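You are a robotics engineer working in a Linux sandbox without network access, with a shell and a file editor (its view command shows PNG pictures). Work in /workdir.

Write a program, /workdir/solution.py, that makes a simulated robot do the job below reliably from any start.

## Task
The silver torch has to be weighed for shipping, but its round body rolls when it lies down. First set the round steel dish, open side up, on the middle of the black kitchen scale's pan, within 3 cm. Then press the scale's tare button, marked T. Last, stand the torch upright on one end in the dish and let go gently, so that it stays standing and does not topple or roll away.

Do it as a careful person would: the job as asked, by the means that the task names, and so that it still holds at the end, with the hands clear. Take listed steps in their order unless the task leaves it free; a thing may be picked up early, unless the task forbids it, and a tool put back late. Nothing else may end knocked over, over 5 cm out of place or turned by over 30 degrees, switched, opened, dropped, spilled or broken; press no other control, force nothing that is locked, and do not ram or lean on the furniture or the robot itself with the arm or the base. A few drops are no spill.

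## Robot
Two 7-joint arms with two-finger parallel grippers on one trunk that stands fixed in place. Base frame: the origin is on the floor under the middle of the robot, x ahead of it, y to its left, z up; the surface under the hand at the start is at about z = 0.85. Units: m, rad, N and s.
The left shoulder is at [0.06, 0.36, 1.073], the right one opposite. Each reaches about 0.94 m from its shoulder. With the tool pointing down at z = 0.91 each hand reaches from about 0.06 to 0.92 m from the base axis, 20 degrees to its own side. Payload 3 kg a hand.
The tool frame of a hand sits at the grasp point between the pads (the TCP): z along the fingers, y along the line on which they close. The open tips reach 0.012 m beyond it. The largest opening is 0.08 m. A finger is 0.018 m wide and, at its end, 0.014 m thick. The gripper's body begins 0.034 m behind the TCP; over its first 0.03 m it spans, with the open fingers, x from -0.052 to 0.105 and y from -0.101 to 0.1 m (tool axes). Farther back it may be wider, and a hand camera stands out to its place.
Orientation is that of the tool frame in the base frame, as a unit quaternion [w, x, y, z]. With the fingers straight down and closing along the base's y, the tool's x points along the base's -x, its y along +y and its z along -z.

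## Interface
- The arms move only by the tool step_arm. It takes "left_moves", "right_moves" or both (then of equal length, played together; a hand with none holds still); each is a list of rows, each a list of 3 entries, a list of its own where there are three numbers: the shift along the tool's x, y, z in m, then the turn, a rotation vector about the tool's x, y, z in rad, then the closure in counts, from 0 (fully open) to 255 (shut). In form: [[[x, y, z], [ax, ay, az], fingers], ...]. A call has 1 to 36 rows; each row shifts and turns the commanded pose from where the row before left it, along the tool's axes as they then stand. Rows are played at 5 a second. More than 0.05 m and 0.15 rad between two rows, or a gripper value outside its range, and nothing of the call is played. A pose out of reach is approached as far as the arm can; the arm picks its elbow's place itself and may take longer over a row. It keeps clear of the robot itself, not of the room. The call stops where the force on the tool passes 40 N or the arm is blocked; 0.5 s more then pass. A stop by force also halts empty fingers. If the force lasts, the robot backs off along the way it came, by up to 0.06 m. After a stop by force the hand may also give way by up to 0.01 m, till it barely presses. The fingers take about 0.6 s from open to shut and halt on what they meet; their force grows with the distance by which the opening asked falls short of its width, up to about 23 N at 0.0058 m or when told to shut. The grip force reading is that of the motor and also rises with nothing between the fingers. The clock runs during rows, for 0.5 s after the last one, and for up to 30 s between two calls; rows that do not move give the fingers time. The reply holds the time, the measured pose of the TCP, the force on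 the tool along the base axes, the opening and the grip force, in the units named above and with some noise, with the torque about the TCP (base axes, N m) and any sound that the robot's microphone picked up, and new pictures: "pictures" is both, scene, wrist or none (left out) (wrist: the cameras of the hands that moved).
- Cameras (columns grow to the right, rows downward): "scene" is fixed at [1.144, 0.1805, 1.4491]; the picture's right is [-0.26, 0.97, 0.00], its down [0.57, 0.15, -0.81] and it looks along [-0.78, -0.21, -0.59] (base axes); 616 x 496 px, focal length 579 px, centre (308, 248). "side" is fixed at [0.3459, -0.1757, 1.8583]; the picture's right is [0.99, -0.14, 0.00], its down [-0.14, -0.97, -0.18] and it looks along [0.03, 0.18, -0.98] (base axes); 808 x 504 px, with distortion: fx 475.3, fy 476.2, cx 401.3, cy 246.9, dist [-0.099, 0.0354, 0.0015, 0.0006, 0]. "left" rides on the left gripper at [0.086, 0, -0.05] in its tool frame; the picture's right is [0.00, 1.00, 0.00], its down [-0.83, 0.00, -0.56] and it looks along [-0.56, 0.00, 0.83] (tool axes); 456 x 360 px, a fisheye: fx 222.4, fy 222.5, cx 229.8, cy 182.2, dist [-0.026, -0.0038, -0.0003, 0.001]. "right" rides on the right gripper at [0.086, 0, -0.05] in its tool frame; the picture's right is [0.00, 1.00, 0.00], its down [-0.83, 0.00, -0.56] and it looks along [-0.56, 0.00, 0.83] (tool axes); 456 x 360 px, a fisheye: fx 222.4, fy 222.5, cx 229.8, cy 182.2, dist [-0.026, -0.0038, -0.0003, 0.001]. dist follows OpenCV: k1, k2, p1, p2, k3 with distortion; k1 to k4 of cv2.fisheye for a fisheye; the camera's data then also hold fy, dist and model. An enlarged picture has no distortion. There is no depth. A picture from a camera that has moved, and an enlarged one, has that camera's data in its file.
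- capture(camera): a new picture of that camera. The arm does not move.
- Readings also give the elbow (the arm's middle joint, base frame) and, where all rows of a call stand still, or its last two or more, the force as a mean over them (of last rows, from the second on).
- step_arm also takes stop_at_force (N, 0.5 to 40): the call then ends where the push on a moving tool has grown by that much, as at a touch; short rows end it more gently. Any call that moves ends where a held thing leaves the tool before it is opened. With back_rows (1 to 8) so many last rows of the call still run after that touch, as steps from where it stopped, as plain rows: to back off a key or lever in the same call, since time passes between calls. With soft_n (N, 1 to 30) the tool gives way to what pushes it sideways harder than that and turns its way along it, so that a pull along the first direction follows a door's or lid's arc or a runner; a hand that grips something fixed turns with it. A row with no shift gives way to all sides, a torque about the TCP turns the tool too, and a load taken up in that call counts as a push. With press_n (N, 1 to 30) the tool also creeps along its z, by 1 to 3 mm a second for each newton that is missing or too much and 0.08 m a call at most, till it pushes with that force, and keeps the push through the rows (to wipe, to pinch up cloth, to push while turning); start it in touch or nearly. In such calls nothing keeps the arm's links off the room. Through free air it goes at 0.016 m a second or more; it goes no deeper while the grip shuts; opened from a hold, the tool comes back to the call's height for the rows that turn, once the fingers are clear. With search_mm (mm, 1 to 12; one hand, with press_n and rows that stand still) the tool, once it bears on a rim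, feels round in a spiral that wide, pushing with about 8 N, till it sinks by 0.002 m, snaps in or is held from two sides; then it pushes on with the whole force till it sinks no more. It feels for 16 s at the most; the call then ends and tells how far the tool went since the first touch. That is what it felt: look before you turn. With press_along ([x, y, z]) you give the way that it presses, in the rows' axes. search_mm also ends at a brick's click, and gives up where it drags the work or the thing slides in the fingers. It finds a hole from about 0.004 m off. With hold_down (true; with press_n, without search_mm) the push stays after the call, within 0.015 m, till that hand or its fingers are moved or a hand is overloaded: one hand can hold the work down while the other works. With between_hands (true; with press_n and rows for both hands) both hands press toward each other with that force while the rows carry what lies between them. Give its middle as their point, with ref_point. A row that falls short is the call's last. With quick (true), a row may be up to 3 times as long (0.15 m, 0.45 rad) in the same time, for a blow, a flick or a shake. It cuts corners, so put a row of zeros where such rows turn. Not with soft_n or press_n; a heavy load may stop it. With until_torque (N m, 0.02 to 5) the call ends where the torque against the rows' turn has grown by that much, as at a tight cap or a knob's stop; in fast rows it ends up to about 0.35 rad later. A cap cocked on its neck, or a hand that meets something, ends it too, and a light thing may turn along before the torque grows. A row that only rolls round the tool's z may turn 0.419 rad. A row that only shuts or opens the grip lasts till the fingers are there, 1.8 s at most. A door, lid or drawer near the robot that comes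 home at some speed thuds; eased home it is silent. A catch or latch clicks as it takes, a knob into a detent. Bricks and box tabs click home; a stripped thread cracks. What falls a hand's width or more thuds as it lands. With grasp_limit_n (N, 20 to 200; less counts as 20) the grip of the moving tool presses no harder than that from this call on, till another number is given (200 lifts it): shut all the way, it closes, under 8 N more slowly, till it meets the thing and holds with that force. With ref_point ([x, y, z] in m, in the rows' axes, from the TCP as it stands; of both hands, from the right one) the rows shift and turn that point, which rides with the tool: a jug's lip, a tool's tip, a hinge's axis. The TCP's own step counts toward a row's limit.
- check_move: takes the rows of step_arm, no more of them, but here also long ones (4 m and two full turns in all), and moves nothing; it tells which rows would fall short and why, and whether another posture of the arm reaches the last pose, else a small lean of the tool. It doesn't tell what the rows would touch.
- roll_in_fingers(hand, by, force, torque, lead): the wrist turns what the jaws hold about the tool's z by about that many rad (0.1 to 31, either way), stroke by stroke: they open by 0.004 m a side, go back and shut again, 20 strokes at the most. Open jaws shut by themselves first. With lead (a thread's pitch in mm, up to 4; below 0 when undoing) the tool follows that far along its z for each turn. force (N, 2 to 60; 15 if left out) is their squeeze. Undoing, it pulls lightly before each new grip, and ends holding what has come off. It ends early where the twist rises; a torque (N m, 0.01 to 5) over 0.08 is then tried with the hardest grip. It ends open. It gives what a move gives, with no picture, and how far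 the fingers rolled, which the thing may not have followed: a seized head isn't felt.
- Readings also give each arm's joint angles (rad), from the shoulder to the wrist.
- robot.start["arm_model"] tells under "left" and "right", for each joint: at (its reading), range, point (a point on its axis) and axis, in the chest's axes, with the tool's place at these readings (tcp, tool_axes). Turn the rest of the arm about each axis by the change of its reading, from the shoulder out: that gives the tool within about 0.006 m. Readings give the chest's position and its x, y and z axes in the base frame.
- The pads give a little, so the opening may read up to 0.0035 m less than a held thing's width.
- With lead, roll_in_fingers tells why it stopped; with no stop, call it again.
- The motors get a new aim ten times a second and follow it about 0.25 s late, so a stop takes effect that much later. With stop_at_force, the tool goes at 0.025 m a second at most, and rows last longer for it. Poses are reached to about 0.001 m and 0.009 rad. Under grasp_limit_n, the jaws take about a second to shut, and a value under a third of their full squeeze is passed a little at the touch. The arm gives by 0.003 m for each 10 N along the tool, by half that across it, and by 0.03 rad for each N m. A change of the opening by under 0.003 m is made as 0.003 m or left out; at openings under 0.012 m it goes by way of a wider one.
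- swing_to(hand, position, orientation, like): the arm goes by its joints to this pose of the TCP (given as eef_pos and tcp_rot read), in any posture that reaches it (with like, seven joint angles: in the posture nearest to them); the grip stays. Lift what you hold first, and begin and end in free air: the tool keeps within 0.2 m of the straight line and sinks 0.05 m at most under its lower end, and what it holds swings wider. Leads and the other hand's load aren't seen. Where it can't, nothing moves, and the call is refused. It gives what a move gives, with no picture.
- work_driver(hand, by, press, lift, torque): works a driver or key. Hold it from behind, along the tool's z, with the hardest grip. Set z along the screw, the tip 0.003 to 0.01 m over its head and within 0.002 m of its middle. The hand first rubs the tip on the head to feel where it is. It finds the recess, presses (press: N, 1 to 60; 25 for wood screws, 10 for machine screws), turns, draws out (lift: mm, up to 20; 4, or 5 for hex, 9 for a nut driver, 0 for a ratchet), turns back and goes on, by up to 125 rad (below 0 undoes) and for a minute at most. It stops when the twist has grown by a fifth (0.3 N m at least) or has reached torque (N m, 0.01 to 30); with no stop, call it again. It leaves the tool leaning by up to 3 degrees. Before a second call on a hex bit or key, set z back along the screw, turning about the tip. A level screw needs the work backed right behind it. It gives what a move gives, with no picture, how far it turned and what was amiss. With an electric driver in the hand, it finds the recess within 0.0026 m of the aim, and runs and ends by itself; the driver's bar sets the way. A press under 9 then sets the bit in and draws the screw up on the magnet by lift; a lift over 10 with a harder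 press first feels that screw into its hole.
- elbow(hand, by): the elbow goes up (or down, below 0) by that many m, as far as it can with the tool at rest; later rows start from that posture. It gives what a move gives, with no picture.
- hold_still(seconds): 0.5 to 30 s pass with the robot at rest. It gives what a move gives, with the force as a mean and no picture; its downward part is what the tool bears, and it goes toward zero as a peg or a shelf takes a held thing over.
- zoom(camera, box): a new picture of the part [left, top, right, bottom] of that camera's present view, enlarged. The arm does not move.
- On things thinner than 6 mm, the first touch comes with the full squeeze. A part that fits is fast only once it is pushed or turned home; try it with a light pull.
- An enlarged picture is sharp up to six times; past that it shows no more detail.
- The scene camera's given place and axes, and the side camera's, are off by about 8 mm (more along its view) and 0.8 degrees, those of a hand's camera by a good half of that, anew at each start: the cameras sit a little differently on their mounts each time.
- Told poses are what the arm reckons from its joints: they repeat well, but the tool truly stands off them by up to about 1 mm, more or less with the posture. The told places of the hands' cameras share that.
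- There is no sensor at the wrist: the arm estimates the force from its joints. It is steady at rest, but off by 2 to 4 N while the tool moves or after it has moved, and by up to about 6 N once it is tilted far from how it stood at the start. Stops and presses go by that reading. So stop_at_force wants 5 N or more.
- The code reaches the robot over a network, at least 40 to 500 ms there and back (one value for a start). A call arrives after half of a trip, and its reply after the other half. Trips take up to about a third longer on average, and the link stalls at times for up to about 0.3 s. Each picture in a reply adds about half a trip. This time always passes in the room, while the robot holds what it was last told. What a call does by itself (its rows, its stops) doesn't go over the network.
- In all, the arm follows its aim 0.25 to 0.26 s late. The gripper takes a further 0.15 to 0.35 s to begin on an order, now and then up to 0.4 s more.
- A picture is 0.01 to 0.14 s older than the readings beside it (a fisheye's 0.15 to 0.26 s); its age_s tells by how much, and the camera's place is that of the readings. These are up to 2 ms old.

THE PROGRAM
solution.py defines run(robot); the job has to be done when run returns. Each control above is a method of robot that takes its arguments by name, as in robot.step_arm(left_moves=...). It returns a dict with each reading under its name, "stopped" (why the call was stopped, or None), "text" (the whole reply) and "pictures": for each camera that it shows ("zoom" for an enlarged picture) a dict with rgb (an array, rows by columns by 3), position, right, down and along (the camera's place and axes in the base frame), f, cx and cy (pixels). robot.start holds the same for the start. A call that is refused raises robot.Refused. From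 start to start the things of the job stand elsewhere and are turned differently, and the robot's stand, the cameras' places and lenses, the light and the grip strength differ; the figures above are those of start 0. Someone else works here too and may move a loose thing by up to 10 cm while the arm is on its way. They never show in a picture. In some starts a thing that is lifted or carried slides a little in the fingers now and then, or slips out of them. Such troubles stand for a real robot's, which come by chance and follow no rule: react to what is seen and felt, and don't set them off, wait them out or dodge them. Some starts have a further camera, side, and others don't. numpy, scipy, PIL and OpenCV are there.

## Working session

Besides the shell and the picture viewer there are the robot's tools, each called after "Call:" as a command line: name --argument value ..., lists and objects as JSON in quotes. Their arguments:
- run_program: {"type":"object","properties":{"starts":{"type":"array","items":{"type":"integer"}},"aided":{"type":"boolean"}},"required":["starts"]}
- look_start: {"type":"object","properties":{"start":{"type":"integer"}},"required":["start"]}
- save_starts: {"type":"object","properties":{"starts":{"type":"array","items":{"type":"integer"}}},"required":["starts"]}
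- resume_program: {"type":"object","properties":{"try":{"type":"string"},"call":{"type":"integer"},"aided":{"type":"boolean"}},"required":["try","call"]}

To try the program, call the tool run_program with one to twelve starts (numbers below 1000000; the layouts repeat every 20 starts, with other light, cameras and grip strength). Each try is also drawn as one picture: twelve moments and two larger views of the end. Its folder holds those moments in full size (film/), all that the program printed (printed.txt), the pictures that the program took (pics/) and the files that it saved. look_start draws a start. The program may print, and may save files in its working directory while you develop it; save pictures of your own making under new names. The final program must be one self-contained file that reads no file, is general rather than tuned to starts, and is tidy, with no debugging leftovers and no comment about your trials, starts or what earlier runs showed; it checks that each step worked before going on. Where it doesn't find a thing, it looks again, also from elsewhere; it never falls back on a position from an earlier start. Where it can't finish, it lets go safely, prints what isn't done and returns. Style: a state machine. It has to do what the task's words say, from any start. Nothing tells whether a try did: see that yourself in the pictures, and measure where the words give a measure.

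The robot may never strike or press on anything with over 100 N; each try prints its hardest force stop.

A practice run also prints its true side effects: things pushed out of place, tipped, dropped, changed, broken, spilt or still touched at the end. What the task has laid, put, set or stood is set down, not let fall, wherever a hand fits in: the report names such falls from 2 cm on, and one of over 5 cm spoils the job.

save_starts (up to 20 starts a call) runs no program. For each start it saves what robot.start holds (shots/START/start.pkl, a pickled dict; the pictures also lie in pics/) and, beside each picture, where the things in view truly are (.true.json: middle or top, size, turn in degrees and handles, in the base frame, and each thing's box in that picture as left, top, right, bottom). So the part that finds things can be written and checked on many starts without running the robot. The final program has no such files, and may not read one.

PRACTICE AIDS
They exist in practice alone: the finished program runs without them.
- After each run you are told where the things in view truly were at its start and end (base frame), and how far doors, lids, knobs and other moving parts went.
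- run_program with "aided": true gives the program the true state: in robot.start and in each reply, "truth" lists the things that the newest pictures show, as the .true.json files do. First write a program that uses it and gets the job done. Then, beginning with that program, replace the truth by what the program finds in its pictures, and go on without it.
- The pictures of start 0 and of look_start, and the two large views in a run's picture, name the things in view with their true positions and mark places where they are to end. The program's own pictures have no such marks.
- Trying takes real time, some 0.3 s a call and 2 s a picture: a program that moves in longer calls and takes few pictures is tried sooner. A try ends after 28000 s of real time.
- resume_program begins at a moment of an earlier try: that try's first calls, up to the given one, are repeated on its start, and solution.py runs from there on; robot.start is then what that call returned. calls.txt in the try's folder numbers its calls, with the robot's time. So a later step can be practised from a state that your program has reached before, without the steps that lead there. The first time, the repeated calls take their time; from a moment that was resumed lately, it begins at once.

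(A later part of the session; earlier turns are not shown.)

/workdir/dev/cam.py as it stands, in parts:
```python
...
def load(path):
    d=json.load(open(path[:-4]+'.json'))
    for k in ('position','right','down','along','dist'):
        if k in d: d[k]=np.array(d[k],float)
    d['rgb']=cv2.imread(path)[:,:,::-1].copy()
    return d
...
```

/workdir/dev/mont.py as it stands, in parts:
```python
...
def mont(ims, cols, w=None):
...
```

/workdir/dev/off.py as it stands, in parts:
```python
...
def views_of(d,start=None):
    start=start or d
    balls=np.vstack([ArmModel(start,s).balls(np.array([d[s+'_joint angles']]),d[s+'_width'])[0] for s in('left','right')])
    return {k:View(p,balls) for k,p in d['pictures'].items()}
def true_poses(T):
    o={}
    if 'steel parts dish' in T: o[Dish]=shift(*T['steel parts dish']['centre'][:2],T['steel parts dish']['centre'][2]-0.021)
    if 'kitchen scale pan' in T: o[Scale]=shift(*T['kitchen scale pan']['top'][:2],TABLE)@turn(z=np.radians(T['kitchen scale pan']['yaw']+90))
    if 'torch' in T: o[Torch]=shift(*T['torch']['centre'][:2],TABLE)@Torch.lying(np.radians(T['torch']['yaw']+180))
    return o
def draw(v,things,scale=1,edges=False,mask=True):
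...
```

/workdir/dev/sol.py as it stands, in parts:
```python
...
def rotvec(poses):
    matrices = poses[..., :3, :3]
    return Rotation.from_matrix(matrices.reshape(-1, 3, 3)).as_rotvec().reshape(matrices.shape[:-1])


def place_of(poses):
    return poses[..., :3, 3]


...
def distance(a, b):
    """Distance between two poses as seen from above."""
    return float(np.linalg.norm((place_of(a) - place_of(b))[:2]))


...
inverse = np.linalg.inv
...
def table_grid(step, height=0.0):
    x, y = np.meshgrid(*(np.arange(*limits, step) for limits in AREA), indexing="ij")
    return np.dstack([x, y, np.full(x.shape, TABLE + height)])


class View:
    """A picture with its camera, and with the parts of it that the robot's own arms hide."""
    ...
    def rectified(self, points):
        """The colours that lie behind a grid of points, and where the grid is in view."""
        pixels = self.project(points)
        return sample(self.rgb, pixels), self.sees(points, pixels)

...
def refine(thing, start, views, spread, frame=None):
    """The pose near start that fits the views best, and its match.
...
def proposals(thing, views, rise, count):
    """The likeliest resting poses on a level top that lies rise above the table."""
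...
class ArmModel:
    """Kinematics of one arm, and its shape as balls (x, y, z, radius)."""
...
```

Call:
run_program --starts '[21,22,25,28,32,37]' --aided true

```text
start 21: the program ran to its end; ended at 17 s after 16 calls; force stops 0; side effects: none; picture: runs/007_start21/film.png
truly, at the start (base frame, m): steel parts dish middle [0.408, 0.068, 0.871], turned 135.0 degrees; kitchen scale pan top [0.678, 0.181, 0.868], turned -87.0 degrees; kitchen scale tare button middle [0.577, 0.12, 0.869], slid to -0.0 (shut 0.0, open 0.002); torch middle [0.411, -0.248, 0.872], turned -174.0 degrees; parts dish top [0.408, 0.068, 0.864], turned 135.0 degrees; lid middle [0.59, -0.41, 1.06], turned -70.0 degrees; water bottle middle [0.59, -0.41, 0.956], turned -70.0 degrees; index card middle [0.58, -0.27, 0.851], turned -85.0 degrees; ink pad middle [0.64, -0.09, 0.858], turned -94.0 degrees; kitchen scale middle [0.66, 0.18, 0.859], turned -87.0 degrees; pen middle [0.64, 0.32, 0.855], turned -10.0 degrees; pencil middle [0.823, -0.067, 0.927], turned -90.0 degrees; pencil middle [0.837, -0.067, 0.927], turned -90.0 degrees; rubber stamp middle [0.58, 0.01, 0.889], turned -82.0 degrees; leaflet tray middle [0.85, -0.3, 0.882], turned -92.0 degrees; pen pot middle [0.83, -0.05, 0.899], turned -90.0 degrees
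truly, at the end (base frame, m): steel parts dish middle [0.408, 0.068, 0.871], turned 135.0 degrees; kitchen scale pan top [0.678, 0.181, 0.868], turned -87.0 degrees; kitchen scale tare button middle [0.577, 0.12, 0.869], slid to -0.0 (shut 0.0, open 0.002); torch middle [0.411, -0.248, 0.872], turned -174.0 degrees; parts dish top [0.408, 0.068, 0.864], turned 135.0 degrees; index card middle [0.58, -0.27, 0.851], turned -85.0 degrees; water bottle middle [0.59, -0.41, 0.956], turned -70.0 degrees; lid middle [0.59, -0.41, 1.06], turned -70.0 degrees; ink pad middle [0.64, -0.09, 0.858], turned -94.0 degrees; rubber stamp middle [0.58, 0.01, 0.889], turned -82.0 degrees; demo flyer middle [0.435, 0.57, 0.85], its own corners [[0.351, 0.473, 0.85], [0.498, 0.458, 0.85], [0.52, 0.667, 0.85], [0.373, 0.682, 0.85]], 100% lying open; pen middle [0.64, 0.32, 0.855], turned -10.0 degrees; grey laptop right key middle [0.675, 0.473, 0.873], slid to -0.0 (shut 0.0, open 0.002); grey laptop down key middle [0.675, 0.491, 0.873], slid to -0.0 (shut 0.0, open 0.002); grey laptop up key middle [0.674, 0.509, 0.873], slid to -0.0 (shut 0.0, open 0.002); grey laptop left key middle [0.674, 0.526, 0.873], slid to -0.0 (shut 0.0, open 0.002)
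truly, parts that move: kitchen scale tare button slides from 0 (shut) to 2 (open) mm: -0 at the start, -0 to -0 on the way, -0 at the end; grey laptop right key slides from 0 (shut) to 2 (open) mm: -0 at the start, -0 to -0 on the way, -0 at the end; grey laptop end key slides from 0 (shut) to 2 (open) mm: -0 at the start, -0 to -0 on the way, -0 at the end; grey laptop down key slides from 0 (shut) to 2 (open) mm: -0 at the start, -0 to -0 on the way, -0 at the end; grey laptop up key slides from 0 (shut) to 2 (open) mm: -0 at the start, -0 to -0 on the way, -0 at the end; grey laptop left key slides from 0 (shut) to 2 (open) mm: -0 at the start, -0 to -0 on the way, -0 at the end; grey laptop ctrl key slides from 0 (shut) to 2 (open) mm: -0 at the start, -0 to -0 on the way, -0 at the end

start 22: the program ran to its end; ended at 17 s after 16 calls; force stops 0; side effects: none; picture: runs/007_start22/film.png
truly, at the start (base frame, m): steel parts dish middle [0.442, 0.217, 0.871], turned 60.0 degrees; kitchen scale pan top [0.728, 0.131, 0.868], turned -87.0 degrees; kitchen scale tare button middle [0.627, 0.071, 0.869], slid to -0.0 (shut 0.0, open 0.002); torch middle [0.461, -0.023, 0.872], turned 176.0 degrees; parts dish top [0.442, 0.217, 0.864], turned 60.0 degrees; grey laptop right key middle [0.725, 0.423, 0.873], slid to -0.0 (shut 0.0, open 0.002); grey laptop down key middle [0.725, 0.441, 0.873], slid to -0.0 (shut 0.0, open 0.002); demo flyer middle [0.485, 0.52, 0.85], its own corners [[0.4, 0.423, 0.85], [0.548, 0.408, 0.85], [0.57, 0.617, 0.85], [0.422, 0.632, 0.85]], 100% lying open; grey laptop up key middle [0.724, 0.459, 0.873], slid to -0.0 (shut 0.0, open 0.002); grey laptop end key middle [0.742, 0.423, 0.873], slid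 to -0.0 (shut 0.0, open 0.002); grey laptop left key middle [0.724, 0.477, 0.873], slid to -0.0 (shut 0.0, open 0.002); pen middle [0.69, 0.27, 0.855], turned -10.0 degrees; grey laptop shift key middle [0.742, 0.457, 0.873], slid to -0.0 (shut 0.0, open 0.002); grey laptop ctrl key middle [0.724, 0.494, 0.873], slid to -0.0 (shut 0.0, open 0.002); grey laptop pgdn key middle [0.76, 0.423, 0.873], slid to -0.0 (shut 0.0, open 0.002); grey laptop alt key middle [0.724, 0.512, 0.873], slid to -0.0 (shut 0.0, open 0.002)
truly, at the end (base frame, m): steel parts dish middle [0.442, 0.217, 0.871], turned 60.0 degrees; kitchen scale pan top [0.728, 0.131, 0.868], turned -87.0 degrees; kitchen scale tare button middle [0.627, 0.071, 0.869], slid to -0.0 (shut 0.0, open 0.002); torch middle [0.461, -0.023, 0.872], turned 176.0 degrees; parts dish top [0.442, 0.217, 0.864], turned 60.0 degrees; rubber stamp middle [0.63, -0.04, 0.889], turned -82.0 degrees; ink pad middle [0.69, -0.14, 0.858], turned -94.0 degrees; kitchen scale middle [0.71, 0.13, 0.859], turned -87.0 degrees; demo flyer middle [0.485, 0.52, 0.85], its own corners [[0.4, 0.423, 0.85], [0.548, 0.408, 0.85], [0.57, 0.617, 0.85], [0.422, 0.632, 0.85]], 100% lying open; index card middle [0.63, -0.32, 0.851], turned -85.0 degrees; pen middle [0.69, 0.27, 0.855], turned -10.0 degrees; pencil middle [0.873, -0.117, 0.927], turned -90.0 degrees; pen pot middle [0.88, -0.1, 0.899], turned -90.0 degrees; grey laptop right key middle [0.725, 0.423, 0.873], slid to -0.0 (shut 0.0, open 0.002); grey laptop down key middle [0.725, 0.441, 0.873], slid to -0.0 (shut 0.0, open 0.002); grey laptop up key middle [0.724, 0.459, 0.873], slid to -0.0 (shut 0.0, open 0.002)
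truly, parts that move: kitchen scale tare button slides from 0 (shut) to 2 (open) mm: -0 at the start, -0 to -0 on the way, -0 at the end; grey laptop right key slides from 0 (shut) to 2 (open) mm: -0 at the start, -0 to -0 on the way, -0 at the end; grey laptop down key slides from 0 (shut) to 2 (open) mm: -0 at the start, -0 to -0 on the way, -0 at the end; grey laptop up key slides from 0 (shut) to 2 (open) mm: -0 at the start, -0 to -0 on the way, -0 at the end; grey laptop end key slides from 0 (shut) to 2 (open) mm: -0 at the start, -0 to -0 on the way, -0 at the end; grey laptop left key slides from 0 (shut) to 2 (open) mm: -0 at the start, -0 to -0 on the way, -0 at the end; grey laptop shift key slides from 0 (shut) to 2 (open) mm: -0 at the start, -0 to -0 on the way, -0 at the end; grey laptop ctrl key slides from 0 (shut) to 2 (open) mm: -0 at the start, -0 to -0 on the way, -0 at the end

start 25: the program ran to its end; ended at 18 s after 16 calls; force stops 0; side effects: none; picture: runs/007_start25/film.png
truly, at the start (base frame, m): steel parts dish middle [0.418, 0.325, 0.871], turned -55.0 degrees; kitchen scale pan top [0.678, 0.181, 0.868], turned -87.0 degrees; kitchen scale tare button middle [0.577, 0.121, 0.869], slid to -0.0 (shut 0.0, open 0.002); torch middle [0.401, -0.07, 0.872], turned -22.0 degrees; parts dish top [0.418, 0.325, 0.864], turned -55.0 degrees; rubber stamp middle [0.58, 0.01, 0.889], turned -82.0 degrees; ink pad middle [0.64, -0.09, 0.858], turned -94.0 degrees; kitchen scale middle [0.66, 0.18, 0.859], turned -87.0 degrees; pencil middle [0.823, -0.067, 0.927], turned -90.0 degrees; pen middle [0.64, 0.32, 0.855], turned -10.0 degrees; pencil middle [0.837, -0.067, 0.927], turned -90.0 degrees; pen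 pot middle [0.83, -0.05, 0.899], turned -90.0 degrees; demo flyer middle [0.435, 0.57, 0.85], its own corners [[0.35, 0.473, 0.85], [0.498, 0.458, 0.85], [0.52, 0.667, 0.85], [0.372, 0.682, 0.85]], 100% lying open; grey laptop right key middle [0.675, 0.473, 0.873], slid to -0.0 (shut 0.0, open 0.002); grey laptop down key middle [0.675, 0.491, 0.873], slid to -0.0 (shut 0.0, open 0.002); grey laptop end key middle [0.692, 0.473, 0.873], slid to -0.0 (shut 0.0, open 0.002)
truly, at the end (base frame, m): steel parts dish middle [0.418, 0.325, 0.871], turned -55.0 degrees; kitchen scale pan top [0.678, 0.181, 0.868], turned -87.0 degrees; kitchen scale tare button middle [0.577, 0.121, 0.869], slid to -0.0 (shut 0.0, open 0.002); torch middle [0.401, -0.07, 0.872], turned -22.0 degrees; parts dish top [0.418, 0.325, 0.864], turned -55.0 degrees; rubber stamp middle [0.58, 0.01, 0.889], turned -82.0 degrees; ink pad middle [0.64, -0.09, 0.858], turned -94.0 degrees; index card middle [0.58, -0.27, 0.851], turned -85.0 degrees; demo flyer middle [0.435, 0.57, 0.85], its own corners [[0.35, 0.473, 0.85], [0.498, 0.458, 0.85], [0.52, 0.667, 0.85], [0.372, 0.682, 0.85]], 100% lying open; kitchen scale middle [0.66, 0.18, 0.859], turned -87.0 degrees; water bottle middle [0.59, -0.41, 0.956], turned -70.0 degrees; lid middle [0.59, -0.41, 1.06], turned -70.0 degrees; pen middle [0.64, 0.32, 0.855], turned -10.0 degrees; grey laptop right key middle [0.675, 0.473, 0.873], slid to -0.0 (shut 0.0, open 0.002); grey laptop down key middle [0.675, 0.491, 0.873], slid to -0.0 (shut 0.0, open 0.002); grey laptop up key middle [0.674, 0.509, 0.873], slid to -0.0 (shut 0.0, open 0.002)
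truly, parts that move: kitchen scale tare button slides from 0 (shut) to 2 (open) mm: -0 at the start, -0 to -0 on the way, -0 at the end; grey laptop right key slides from 0 (shut) to 2 (open) mm: -0 at the start, -0 to -0 on the way, -0 at the end; grey laptop down key slides from 0 (shut) to 2 (open) mm: -0 at the start, -0 to -0 on the way, -0 at the end; grey laptop end key slides from 0 (shut) to 2 (open) mm: -0 at the start, -0 to -0 on the way, -0 at the end; grey laptop up key slides from 0 (shut) to 2 (open) mm: -0 at the start, -0 to -0 on the way, -0 at the end; grey laptop left key slides from 0 (shut) to 2 (open) mm: -0 at the start, -0 to -0 on the way, -0 at the end; grey laptop ctrl key slides from 0 (shut) to 2 (open) mm: -0 at the start, -0 to -0 on the way, -0 at the end; grey laptop shift key slides from 0 (shut) to 2 (open) mm: -0 at the start, -0 to -0 on the way, -0 at the end

start 28: the program ran to its end; ended at 17 s after 16 calls; force stops 0; side effects: none; picture: runs/007_start28/film.png
truly, at the start (base frame, m): steel parts dish middle [0.485, 0.277, 0.871], turned 96.0 degrees; kitchen scale pan top [0.728, 0.131, 0.868], turned -87.0 degrees; kitchen scale tare button middle [0.627, 0.071, 0.869], slid to -0.0 (shut 0.0, open 0.002); torch middle [0.464, 0.007, 0.872], turned -160.0 degrees; parts dish top [0.485, 0.277, 0.864], turned 96.0 degrees; rubber stamp middle [0.63, -0.04, 0.889], turned -82.0 degrees; pen middle [0.69, 0.27, 0.855], turned -10.0 degrees; demo flyer middle [0.485, 0.52, 0.85], its own corners [[0.4, 0.423, 0.85], [0.548, 0.408, 0.85], [0.57, 0.617, 0.85], [0.422, 0.632, 0.85]], 100% lying open; ink pad middle [0.69, -0.14, 0.858], turned -94.0 degrees; grey laptop right key middle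 [0.725, 0.423, 0.873], slid to -0.0 (shut 0.0, open 0.002); kitchen scale middle [0.71, 0.13, 0.859], turned -87.0 degrees; grey laptop down key middle [0.725, 0.441, 0.873], slid to -0.0 (shut 0.0, open 0.002); grey laptop end key middle [0.742, 0.423, 0.873], slid to -0.0 (shut 0.0, open 0.002); grey laptop up key middle [0.724, 0.459, 0.873], slid to -0.0 (shut 0.0, open 0.002); grey laptop left key middle [0.724, 0.477, 0.873], slid to -0.0 (shut 0.0, open 0.002); grey laptop shift key middle [0.742, 0.457, 0.873], slid to -0.0 (shut 0.0, open 0.002)
truly, at the end (base frame, m): steel parts dish middle [0.485, 0.277, 0.871], turned 96.0 degrees; kitchen scale pan top [0.728, 0.131, 0.868], turned -87.0 degrees; kitchen scale tare button middle [0.627, 0.071, 0.869], slid to -0.0 (shut 0.0, open 0.002); torch middle [0.464, 0.007, 0.872], turned -160.0 degrees; parts dish top [0.485, 0.277, 0.864], turned 96.0 degrees; rubber stamp middle [0.63, -0.04, 0.889], turned -82.0 degrees; ink pad middle [0.69, -0.14, 0.858], turned -94.0 degrees; kitchen scale middle [0.71, 0.13, 0.859], turned -87.0 degrees; demo flyer middle [0.485, 0.52, 0.85], its own corners [[0.4, 0.423, 0.85], [0.548, 0.408, 0.85], [0.57, 0.617, 0.85], [0.422, 0.632, 0.85]], 100% lying open; pen middle [0.69, 0.27, 0.855], turned -10.0 degrees; index card middle [0.63, -0.32, 0.851], turned -85.0 degrees; pencil middle [0.873, -0.117, 0.927], turned -90.0 degrees; grey laptop right key middle [0.725, 0.423, 0.873], slid to -0.0 (shut 0.0, open 0.002); grey laptop down key middle [0.725, 0.441, 0.873], slid to -0.0 (shut 0.0, open 0.002); grey laptop up key middle [0.724, 0.459, 0.873], slid to -0.0 (shut 0.0, open 0.002); pen pot middle [0.88, -0.1, 0.899], turned -90.0 degrees
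truly, parts that move: kitchen scale tare button slides from 0 (shut) to 2 (open) mm: -0 at the start, -0 to -0 on the way, -0 at the end; grey laptop right key slides from 0 (shut) to 2 (open) mm: -0 at the start, -0 to -0 on the way, -0 at the end; grey laptop down key slides from 0 (shut) to 2 (open) mm: -0 at the start, -0 to -0 on the way, -0 at the end; grey laptop end key slides from 0 (shut) to 2 (open) mm: -0 at the start, -0 to -0 on the way, -0 at the end; grey laptop up key slides from 0 (shut) to 2 (open) mm: -0 at the start, -0 to -0 on the way, -0 at the end; grey laptop left key slides from 0 (shut) to 2 (open) mm: -0 at the start, -0 to -0 on the way, -0 at the end; grey laptop shift key slides from 0 (shut) to 2 (open) mm: -0 at the start, -0 to -0 on the way, -0 at the end; grey laptop ctrl key slides from 0 (shut) to 2 (open) mm: -0 at the start, -0 to -0 on the way, -0 at the end

start 32: the program ran to its end; ended at 14 s after 16 calls; force stops 0; side effects: none; picture: runs/007_start32/film.png
truly, at the start (base frame, m): steel parts dish middle [0.455, 0.032, 0.871], turned -179.0 degrees; kitchen scale pan top [0.678, 0.181, 0.868], turned -87.0 degrees; kitchen scale tare button middle [0.577, 0.12, 0.869], slid to -0.0 (shut 0.0, open 0.002); torch middle [0.397, -0.237, 0.872], turned 8.0 degrees; parts dish top [0.455, 0.032, 0.864], turned -179.0 degrees; lid middle [0.59, -0.41, 1.06], turned -70.0 degrees; water bottle middle [0.59, -0.41, 0.956], turned -70.0 degrees; index card middle [0.58, -0.27, 0.851], turned -85.0 degrees; ink pad middle [0.64, -0.09, 0.858], turned -94.0 degrees; kitchen scale middle [0.66, 0.18, 0.859], turned -87.0 degrees; rubber stamp middle [0.58, 0.01, 0.889], turned -82.0 degrees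; pen middle [0.64, 0.32, 0.855], turned -10.0 degrees; pencil middle [0.823, -0.067, 0.927], turned -90.0 degrees; pencil middle [0.837, -0.067, 0.927], turned -90.0 degrees; pen pot middle [0.83, -0.05, 0.899], turned -90.0 degrees; leaflet tray middle [0.85, -0.3, 0.882], turned -92.0 degrees
truly, at the end (base frame, m): steel parts dish middle [0.455, 0.032, 0.871], turned -179.0 degrees; kitchen scale pan top [0.678, 0.181, 0.868], turned -87.0 degrees; kitchen scale tare button middle [0.577, 0.12, 0.869], slid to -0.0 (shut 0.0, open 0.002); torch middle [0.397, -0.237, 0.872], turned 8.0 degrees; parts dish top [0.455, 0.032, 0.864], turned -179.0 degrees; index card middle [0.58, -0.27, 0.851], turned -85.0 degrees; water bottle middle [0.59, -0.41, 0.956], turned -70.0 degrees; lid middle [0.59, -0.41, 1.06], turned -70.0 degrees; ink pad middle [0.64, -0.09, 0.858], turned -94.0 degrees; rubber stamp middle [0.58, 0.01, 0.889], turned -82.0 degrees; demo flyer middle [0.435, 0.57, 0.85], its own corners [[0.351, 0.473, 0.85], [0.498, 0.458, 0.85], [0.52, 0.667, 0.85], [0.373, 0.682, 0.85]], 100% lying open; pen middle [0.64, 0.32, 0.855], turned -10.0 degrees; grey laptop right key middle [0.675, 0.473, 0.873], slid to -0.0 (shut 0.0, open 0.002); grey laptop down key middle [0.675, 0.491, 0.873], slid to -0.0 (shut 0.0, open 0.002); grey laptop up key middle [0.674, 0.509, 0.873], slid to -0.0 (shut 0.0, open 0.002); grey laptop left key middle [0.674, 0.526, 0.873], slid to -0.0 (shut 0.0, open 0.002)
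truly, parts that move: kitchen scale tare button slides from 0 (shut) to 2 (open) mm: -0 at the start, -0 to -0 on the way, -0 at the end; grey laptop right key slides from 0 (shut) to 2 (open) mm: -0 at the start, -0 to -0 on the way, -0 at the end; grey laptop end key slides from 0 (shut) to 2 (open) mm: -0 at the start, -0 to -0 on the way, -0 at the end; grey laptop down key slides from 0 (shut) to 2 (open) mm: -0 at the start, -0 to -0 on the way, -0 at the end; grey laptop up key slides from 0 (shut) to 2 (open) mm: -0 at the start, -0 to -0 on the way, -0 at the end; grey laptop left key slides from 0 (shut) to 2 (open) mm: -0 at the start, -0 to -0 on the way, -0 at the end; grey laptop ctrl key slides from 0 (shut) to 2 (open) mm: -0 at the start, -0 to -0 on the way, -0 at the end

start 37: the program ran to its end; ended at 18 s after 16 calls; force stops 0; side effects: none; picture: runs/007_start37/film.png
truly, at the start (base frame, m): steel parts dish middle [0.363, 0.098, 0.871], turned -90.0 degrees; kitchen scale pan top [0.628, 0.081, 0.868], turned -87.0 degrees; kitchen scale tare button middle [0.527, 0.021, 0.869], slid to -0.0 (shut 0.0, open 0.002); torch middle [0.341, -0.342, 0.872], turned -113.0 degrees; parts dish top [0.363, 0.098, 0.864], turned -90.0 degrees; pencil middle [0.773, -0.167, 0.927], turned -90.0 degrees; pencil middle [0.787, -0.167, 0.927], turned -90.0 degrees; lid middle [0.54, -0.51, 1.06], turned -70.0 degrees; ink pad middle [0.59, -0.19, 0.858], turned -94.0 degrees; pen pot middle [0.78, -0.15, 0.899], turned -90.0 degrees; index card middle [0.53, -0.37, 0.851], turned -85.0 degrees; grey laptop right key middle [0.625, 0.373, 0.873], slid to -0.0 (shut 0.0, open 0.002); grey laptop end key middle [0.642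, 0.373, 0.873], slid to -0.0 (shut 0.0, open 0.002); pen middle [0.59, 0.22, 0.855], turned -10.0 degrees; grey laptop down key middle [0.625, 0.391, 0.873], slid to -0.0 (shut 0.0, open 0.002); water bottle middle [0.54, -0.51, 0.956], turned -70.0 degrees
truly, at the end (base frame, m): steel parts dish middle [0.363, 0.098, 0.871], turned -90.0 degrees; kitchen scale pan top [0.628, 0.081, 0.868], turned -87.0 degrees; kitchen scale tare button middle [0.527, 0.021, 0.869], slid to -0.0 (shut 0.0, open 0.002); torch middle [0.341, -0.342, 0.872], turned -113.0 degrees; parts dish top [0.363, 0.098, 0.864], turned -90.0 degrees; index card middle [0.53, -0.37, 0.851], turned -85.0 degrees; water bottle middle [0.54, -0.51, 0.956], turned -70.0 degrees; lid middle [0.54, -0.51, 1.06], turned -70.0 degrees; ink pad middle [0.59, -0.19, 0.858], turned -94.0 degrees; demo flyer middle [0.385, 0.47, 0.85], its own corners [[0.3, 0.373, 0.85], [0.448, 0.358, 0.85], [0.47, 0.567, 0.85], [0.322, 0.582, 0.85]], 100% lying open; rubber stamp middle [0.53, -0.09, 0.889], turned -82.0 degrees; grey laptop left key middle [0.624, 0.427, 0.873], slid to -0.0 (shut 0.0, open 0.002); grey laptop up key middle [0.624, 0.409, 0.873], slid to -0.0 (shut 0.0, open 0.002); grey laptop ctrl key middle [0.624, 0.444, 0.873], slid to -0.0 (shut 0.0, open 0.002); grey laptop down key middle [0.625, 0.391, 0.873], slid to -0.0 (shut 0.0, open 0.002); grey laptop alt key middle [0.624, 0.462, 0.873], slid to -0.0 (shut 0.0, open 0.002)
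truly, parts that move: kitchen scale tare button slides from 0 (shut) to 2 (open) mm: -0 at the start, -0 to -0 on the way, -0 at the end; grey laptop right key slides from 0 (shut) to 2 (open) mm: -0 at the start, -0 to -0 on the way, -0 at the end; grey laptop end key slides from 0 (shut) to 2 (open) mm: -0 at the start, -0 to -0 on the way, -0 at the end; grey laptop down key slides from 0 (shut) to 2 (open) mm: -0 at the start, -0 to -0 on the way, -0 at the end; grey laptop up key slides from 0 (shut) to 2 (open) mm: -0 at the start, -0 to -0 on the way, -0 at the end; grey laptop left key slides from 0 (shut) to 2 (open) mm: -0 at the start, -0 to -0 on the way, -0 at the end; grey laptop shift key slides from 0 (shut) to 2 (open) mm: -0 at the start, -0 to -0 on the way, -0 at the end; grey laptop ctrl key slides from 0 (shut) to 2 (open) mm: -0 at the start, -0 to -0 on the way, -0 at the end
```

```bash
cd /workdir; ls runs/007_start21; cat >> dev/off.py <<'E'
def load_log(path):
    """list of (name, kw, reply, balls, truth-so-far)"""
    log=pickle.load(open(path+'/log.pkl','rb')); start=log[0][2]; st={}; T={}; out=[]
    M={s:ArmModel(start,s) for s in('left','right')}
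    for n,kw,d in log:
        for p in (d.get('pictures') or {}).values():
            if 'png' in p: p['rgb']=cv2.imdecode(p.pop('png'),1)
        st.update({k:v for k,v in d.items() if k.startswith(('left_','right_'))})
        T=dict(T); T.update({t['name']:t for t in d.get('truth',[])})
        balls=np.vstack([M[s].balls(np.array([st[s+'_joint angles']]),st[s+'_width'])[0] for s in M])
        out.append((n,kw,d,balls,T))
    return out
def pics_of(path):
    return [(i,k,View(p,b),T) for i,(n,kw,d,b,T) in enumerate(load_log(path)) for k,p in (d.get('pictures') or {}).items()]
E
python - <<'E'
import sys; sys.path.insert(0,'dev')
from off import *
ims=[]
for s in (21,25,28):
    P=[p for p in pics_of(f'runs/007_start{s}') if p[0]>0 and p[1] in('left','right')]
    for i,k,v,T in [P[0],P[2],P[3],P[5]]:
        ims.append(draw(v,list(true_poses(T).items()),1,edges=False,mask=False))
cv2.imwrite('dev/m1.png',mont(ims,4,500))
E
```

```text
calls.txt
film
film.png
log.pkl
pics
printed.txt
solution.py
```

View /workdir/dev/m1.png

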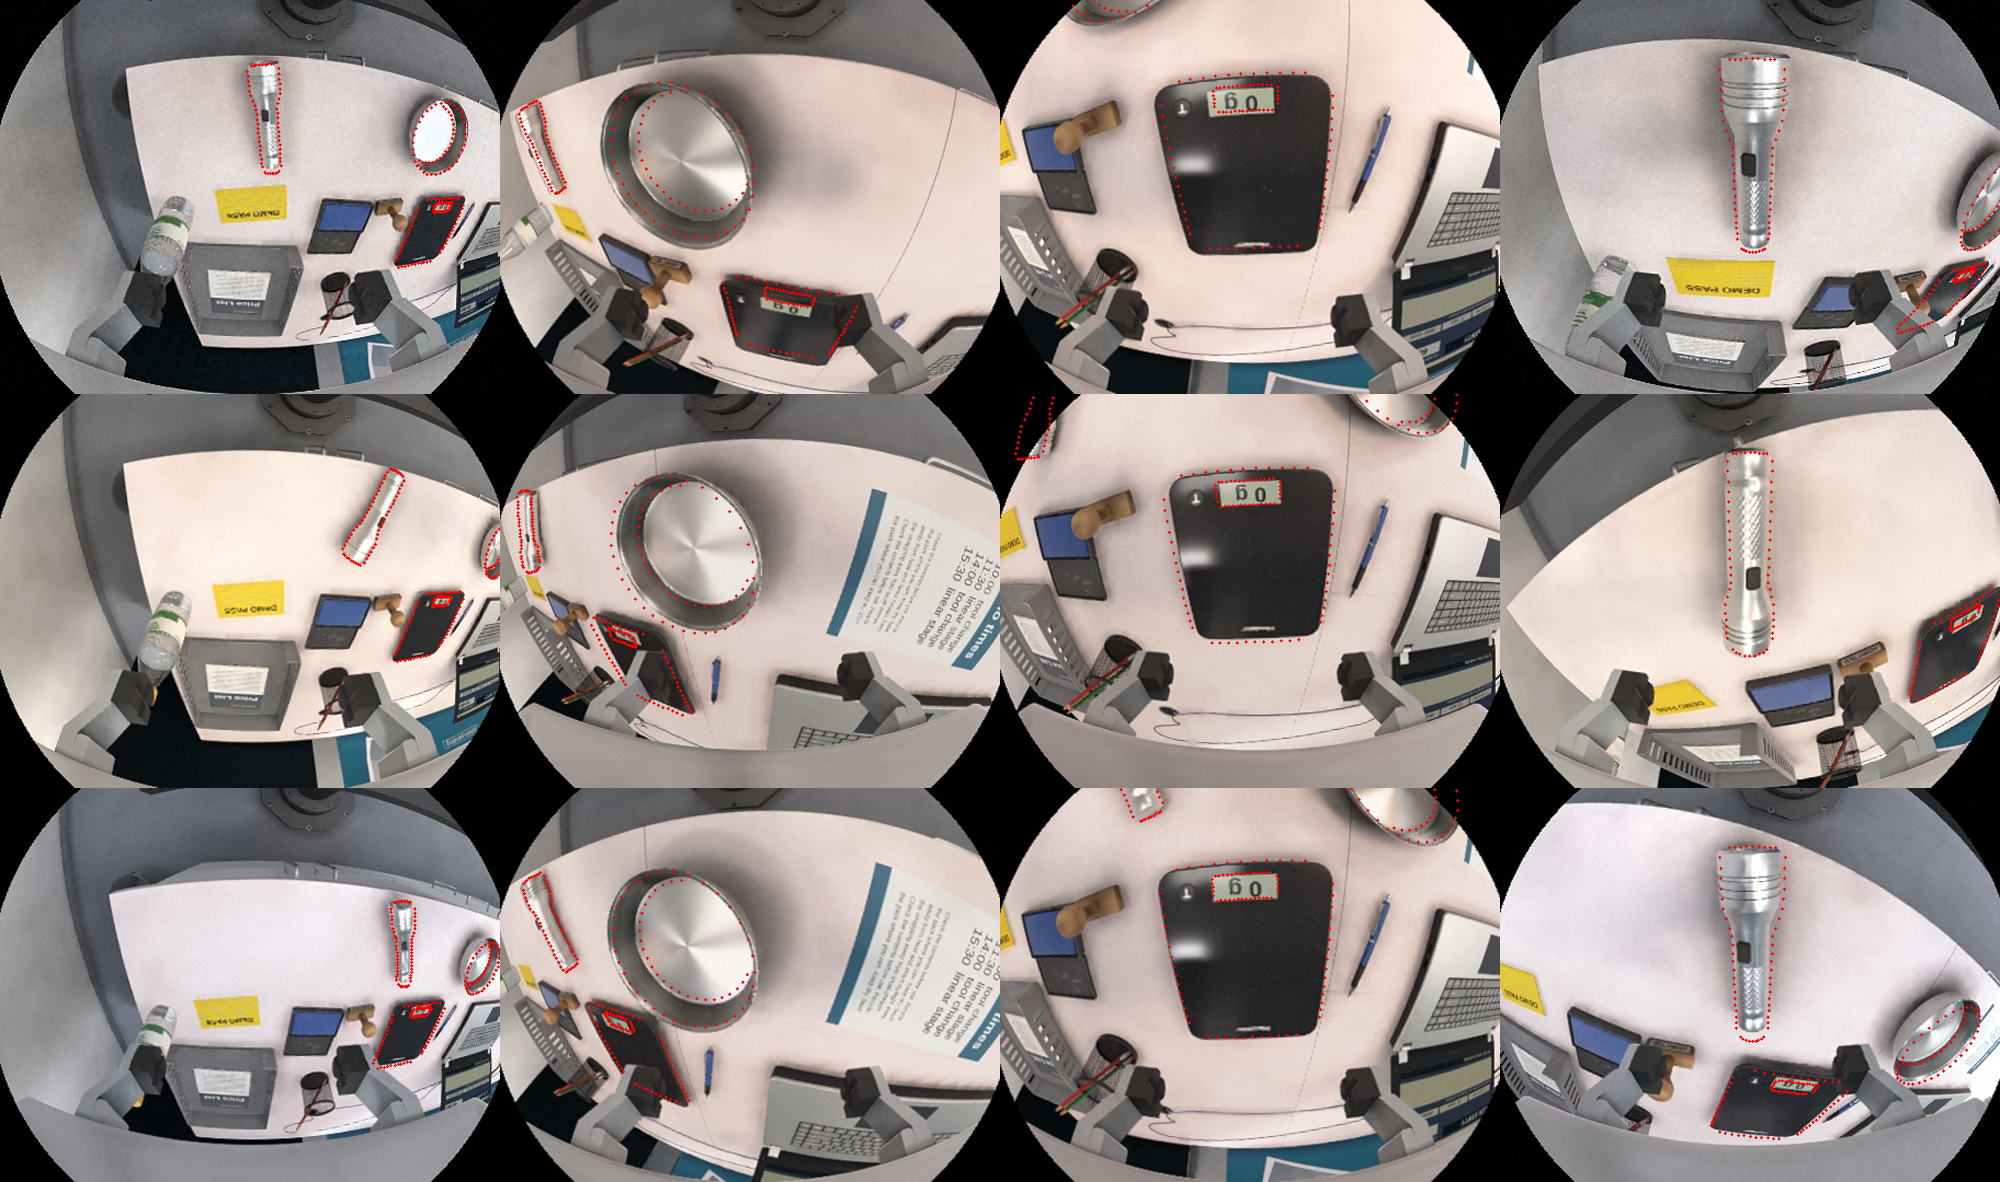

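```bash
cd /workdir; cat > /tmp/b.py <<'E'
import sys; sys.path.insert(0,'/workdir/dev')
from off import *
import sol
for s in (21,22,25,28,32,37):
    P=[p for p in pics_of(f'/workdir/runs/007_start{s}') if p[0]>0 and p[1] in('left','right')]
    P.sort(key=lambda p:(p[0]>7,p[1]!='right' if p[0]<=7 else p[0]))
    line=f'{s}'
    for j,th in ((0,Torch),(1,Dish),(1,Scale),(2,Dish),(3,Scale),(5,Torch)):
        i,k,v,T=P[j]; tp=true_poses(T)[th]
        r=sorted([refine(th,p,[v],(.005,.005,0,0,0,.05)) for p in proposals(th,[v],0,5)],key=lambda x:-x[1])
        ok=lambda x: distance(x[0],tp)<0.025 and (th is Dish or np.linalg.norm(rotvec(inverse(x[0])@tp))<.4)
        good=[x for x in r if ok(x)]; bad=[x[1] for x in r if not ok(x)]
        if good: e=(place_of(good[0][0])-place_of(tp))[:2]*1000; line+=f' |{th.__name__[0]}{j} {e[0]:3.0f},{e[1]:3.0f} {good[0][1]:.2f}/{max(bad+[0]):.2f}'
        else: line+=f' |{th.__name__[0]}{j} MISSED /{max(bad+[0]):.2f}'
    print(line)
E
python /tmp/b.py
```

```text
21 |T0 MISSED /0.55 |D1  10, -8 0.55/0.37 |S1  11, -6 0.65/0.48 |D2  -1,-13 0.45/0.42 |S3   3, -2 0.51/0.58 |T5 MISSED /0.43
22 |T0  -6, -3 0.65/0.50 |D1   2,  1 0.50/0.46 |S1  -1, -0 0.77/0.52 |D2   3,  2 0.66/0.39 |S3   0, -1 0.88/0.59 |T5  -4, -1 0.72/0.49
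25 |T0  -2,  1 0.62/0.58 |D1  -0,  2 0.73/0.25 |S1  -3,  3 0.63/0.46 |D2  -3,  7 0.74/0.34 |S3   1,  6 0.55/0.49 |T5 MISSED /0.64
28 |T0 -12, -8 0.61/0.51 |D1   2, -4 0.53/0.39 |S1   2, -3 0.81/0.59 |D2   1, -1 0.57/0.48 |S3   1, -1 0.82/0.61 |T5 -10, -6 0.69/0.46
32 |T0 MISSED /0.50 |D1   2,  3 0.71/0.35 |S1  -1,  2 0.68/0.50 |D2   2,  2 0.84/0.26 |S3   3,  5 0.55/0.41 |T5 MISSED /0.50
37 |T0 -10, -1 0.53/0.59 |D1  14, -3 0.64/0.41 |S1  12,  1 0.74/0.56 |D2  14, -0 0.74/0.31 |S3  13, -1 0.78/0.53 |T5  -1, -1 0.64/0.44
```

```bash
cd /workdir; python - <<'E'
import sys; sys.path.insert(0,'dev')
from off import *
ims=[]
for s,j in ((21,2),(25,5),(37,2)):
    P=[p for p in pics_of(f'runs/007_start{s}') if p[0]>7 and p[1] in('left','right')]
    v=P[0 if j==2 else 3][2]
    im=cv2.resize(v.rgb[210:360,:,::-1],None,fx=4,fy=4,interpolation=cv2.INTER_CUBIC)
    ims.append(im)
cv2.imwrite('dev/m1.png',mont(ims,1)[:1200])
E
```

```text
(no output)
```

View /workdir/dev/m1.png

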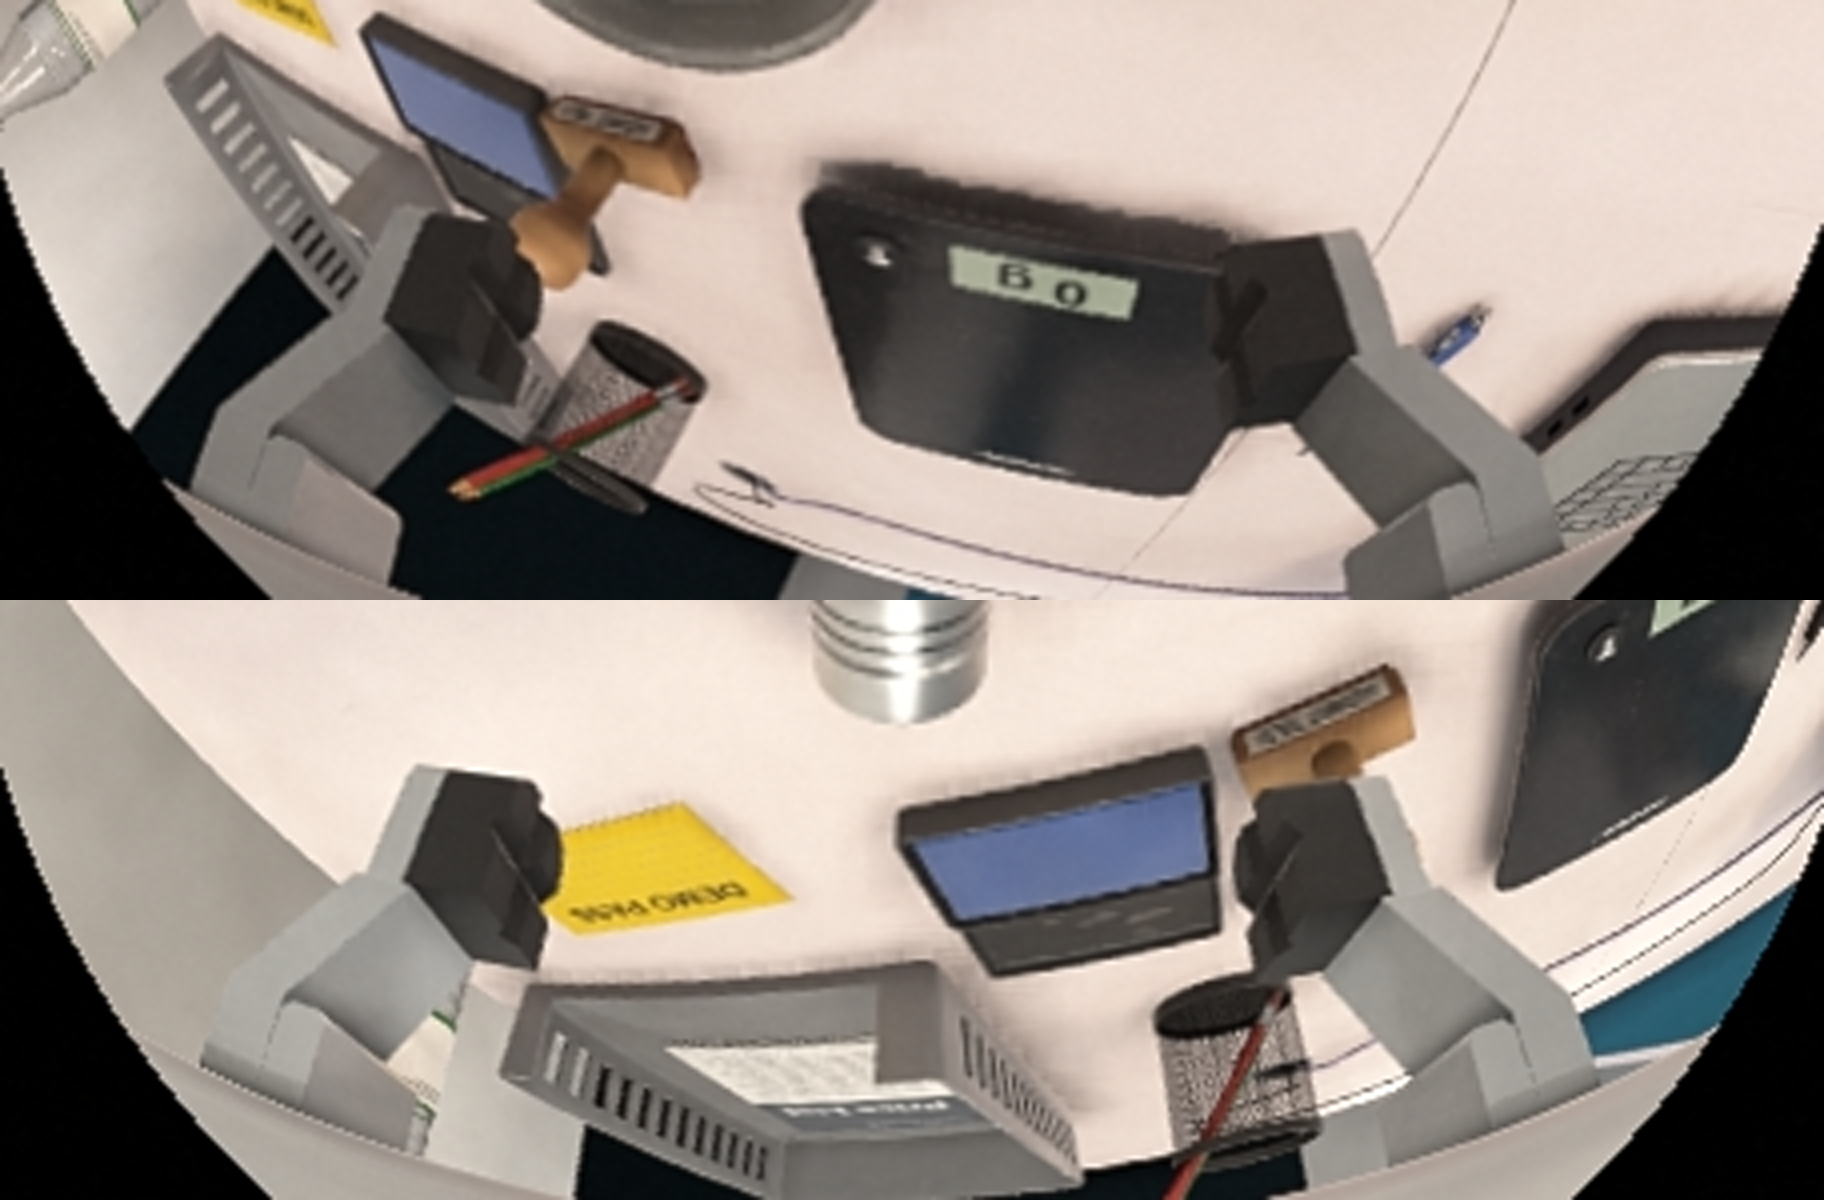

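```bash
cd /workdir; python - <<'E'
import sys; sys.path.insert(0,'dev')
from off import *
ims=[]
for s in (21,25,32):
    P=[p for p in pics_of(f'runs/007_start{s}') if p[0]>7 and p[1] in('left','right')]
    v=P[3][2]
    a=v.rgb[10:260,150:310,::-1]
    w=np.hypot(v.edges[...,0],v.edges[...,1])[10:260,150:310]
    ims+= [cv2.resize(a,None,fx=2,fy=2,interpolation=cv2.INTER_CUBIC), cv2.resize((255-255*w).astype(np.uint8),None,fx=2,fy=2,interpolation=cv2.INTER_NEAREST)]
cv2.imwrite('dev/m1.png',mont(ims,6))
E
```

```text
(no output)
```

View /workdir/dev/m1.png

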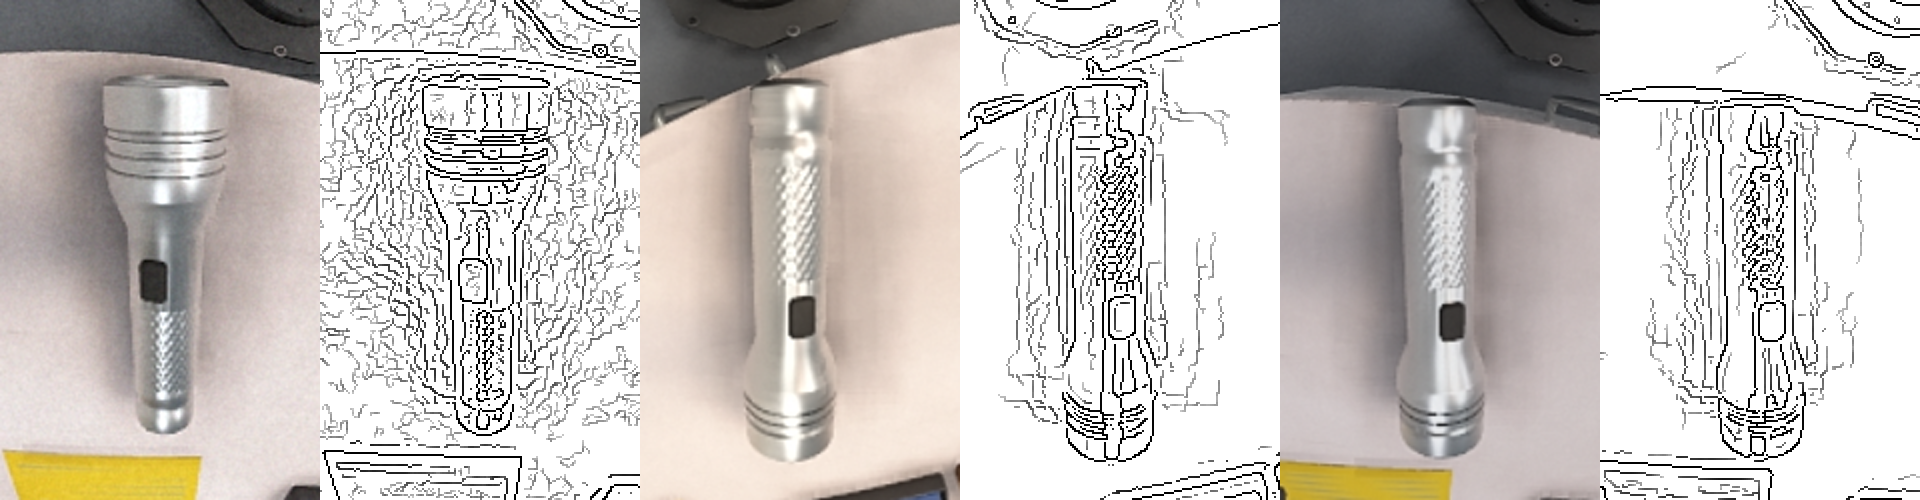

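```bash
cd /workdir; cat > /tmp/c.py <<'E'
import sys; sys.path.insert(0,'/workdir/dev')
from off import *
def feats(v):
    rgb,seen=v.rectified(table_grid(0.01))
    im=np.log(cv2.GaussianBlur(v.rgb.astype(np.float32),(0,0),1.0)+8)
    c=np.log(rgb[seen].astype(np.float32)+8)
    br=c.mean(1); lev=np.percentile(br,80)
    ok=(br>lev-0.35)&(c.max(1)<np.log(258))
    tint=np.median(c[ok]-br[ok,None],0)
    b=im.mean(2); ch=im-b[...,None]-tint
    return b-lev,ch,tint
ims=[]
Ps=[]
for s in (21,25,32):
    P=[p for p in pics_of(f'/workdir/runs/007_start{s}') if p[0]>0 and p[1] in('left','right')]
    Ps+=[P[0][2]] if s!=25 else [P[5][2]]
d=pickle.load(open(f'/workdir/shots/5/start.pkl','rb')); Ps.append(views_of(d)['left'])
for v in Ps:
    b,ch,t=feats(v); print(t)
    ims.append(v.rgb[:,:,::-1])
for v in Ps:
    b,ch,t=feats(v)
    ims.append(np.clip(128+ch*1500,0,255).astype(np.uint8)[:,:,::-1])
cv2.imwrite('/workdir/dev/m1.png',mont(ims,4))
E
python /tmp/c.py
```

```text
[ 0.033 -0.011 -0.022]
[ 0.059 -0.004 -0.056]
[ 0.032 -0.017 -0.015]
[ 0.062 -0.015 -0.048]
```

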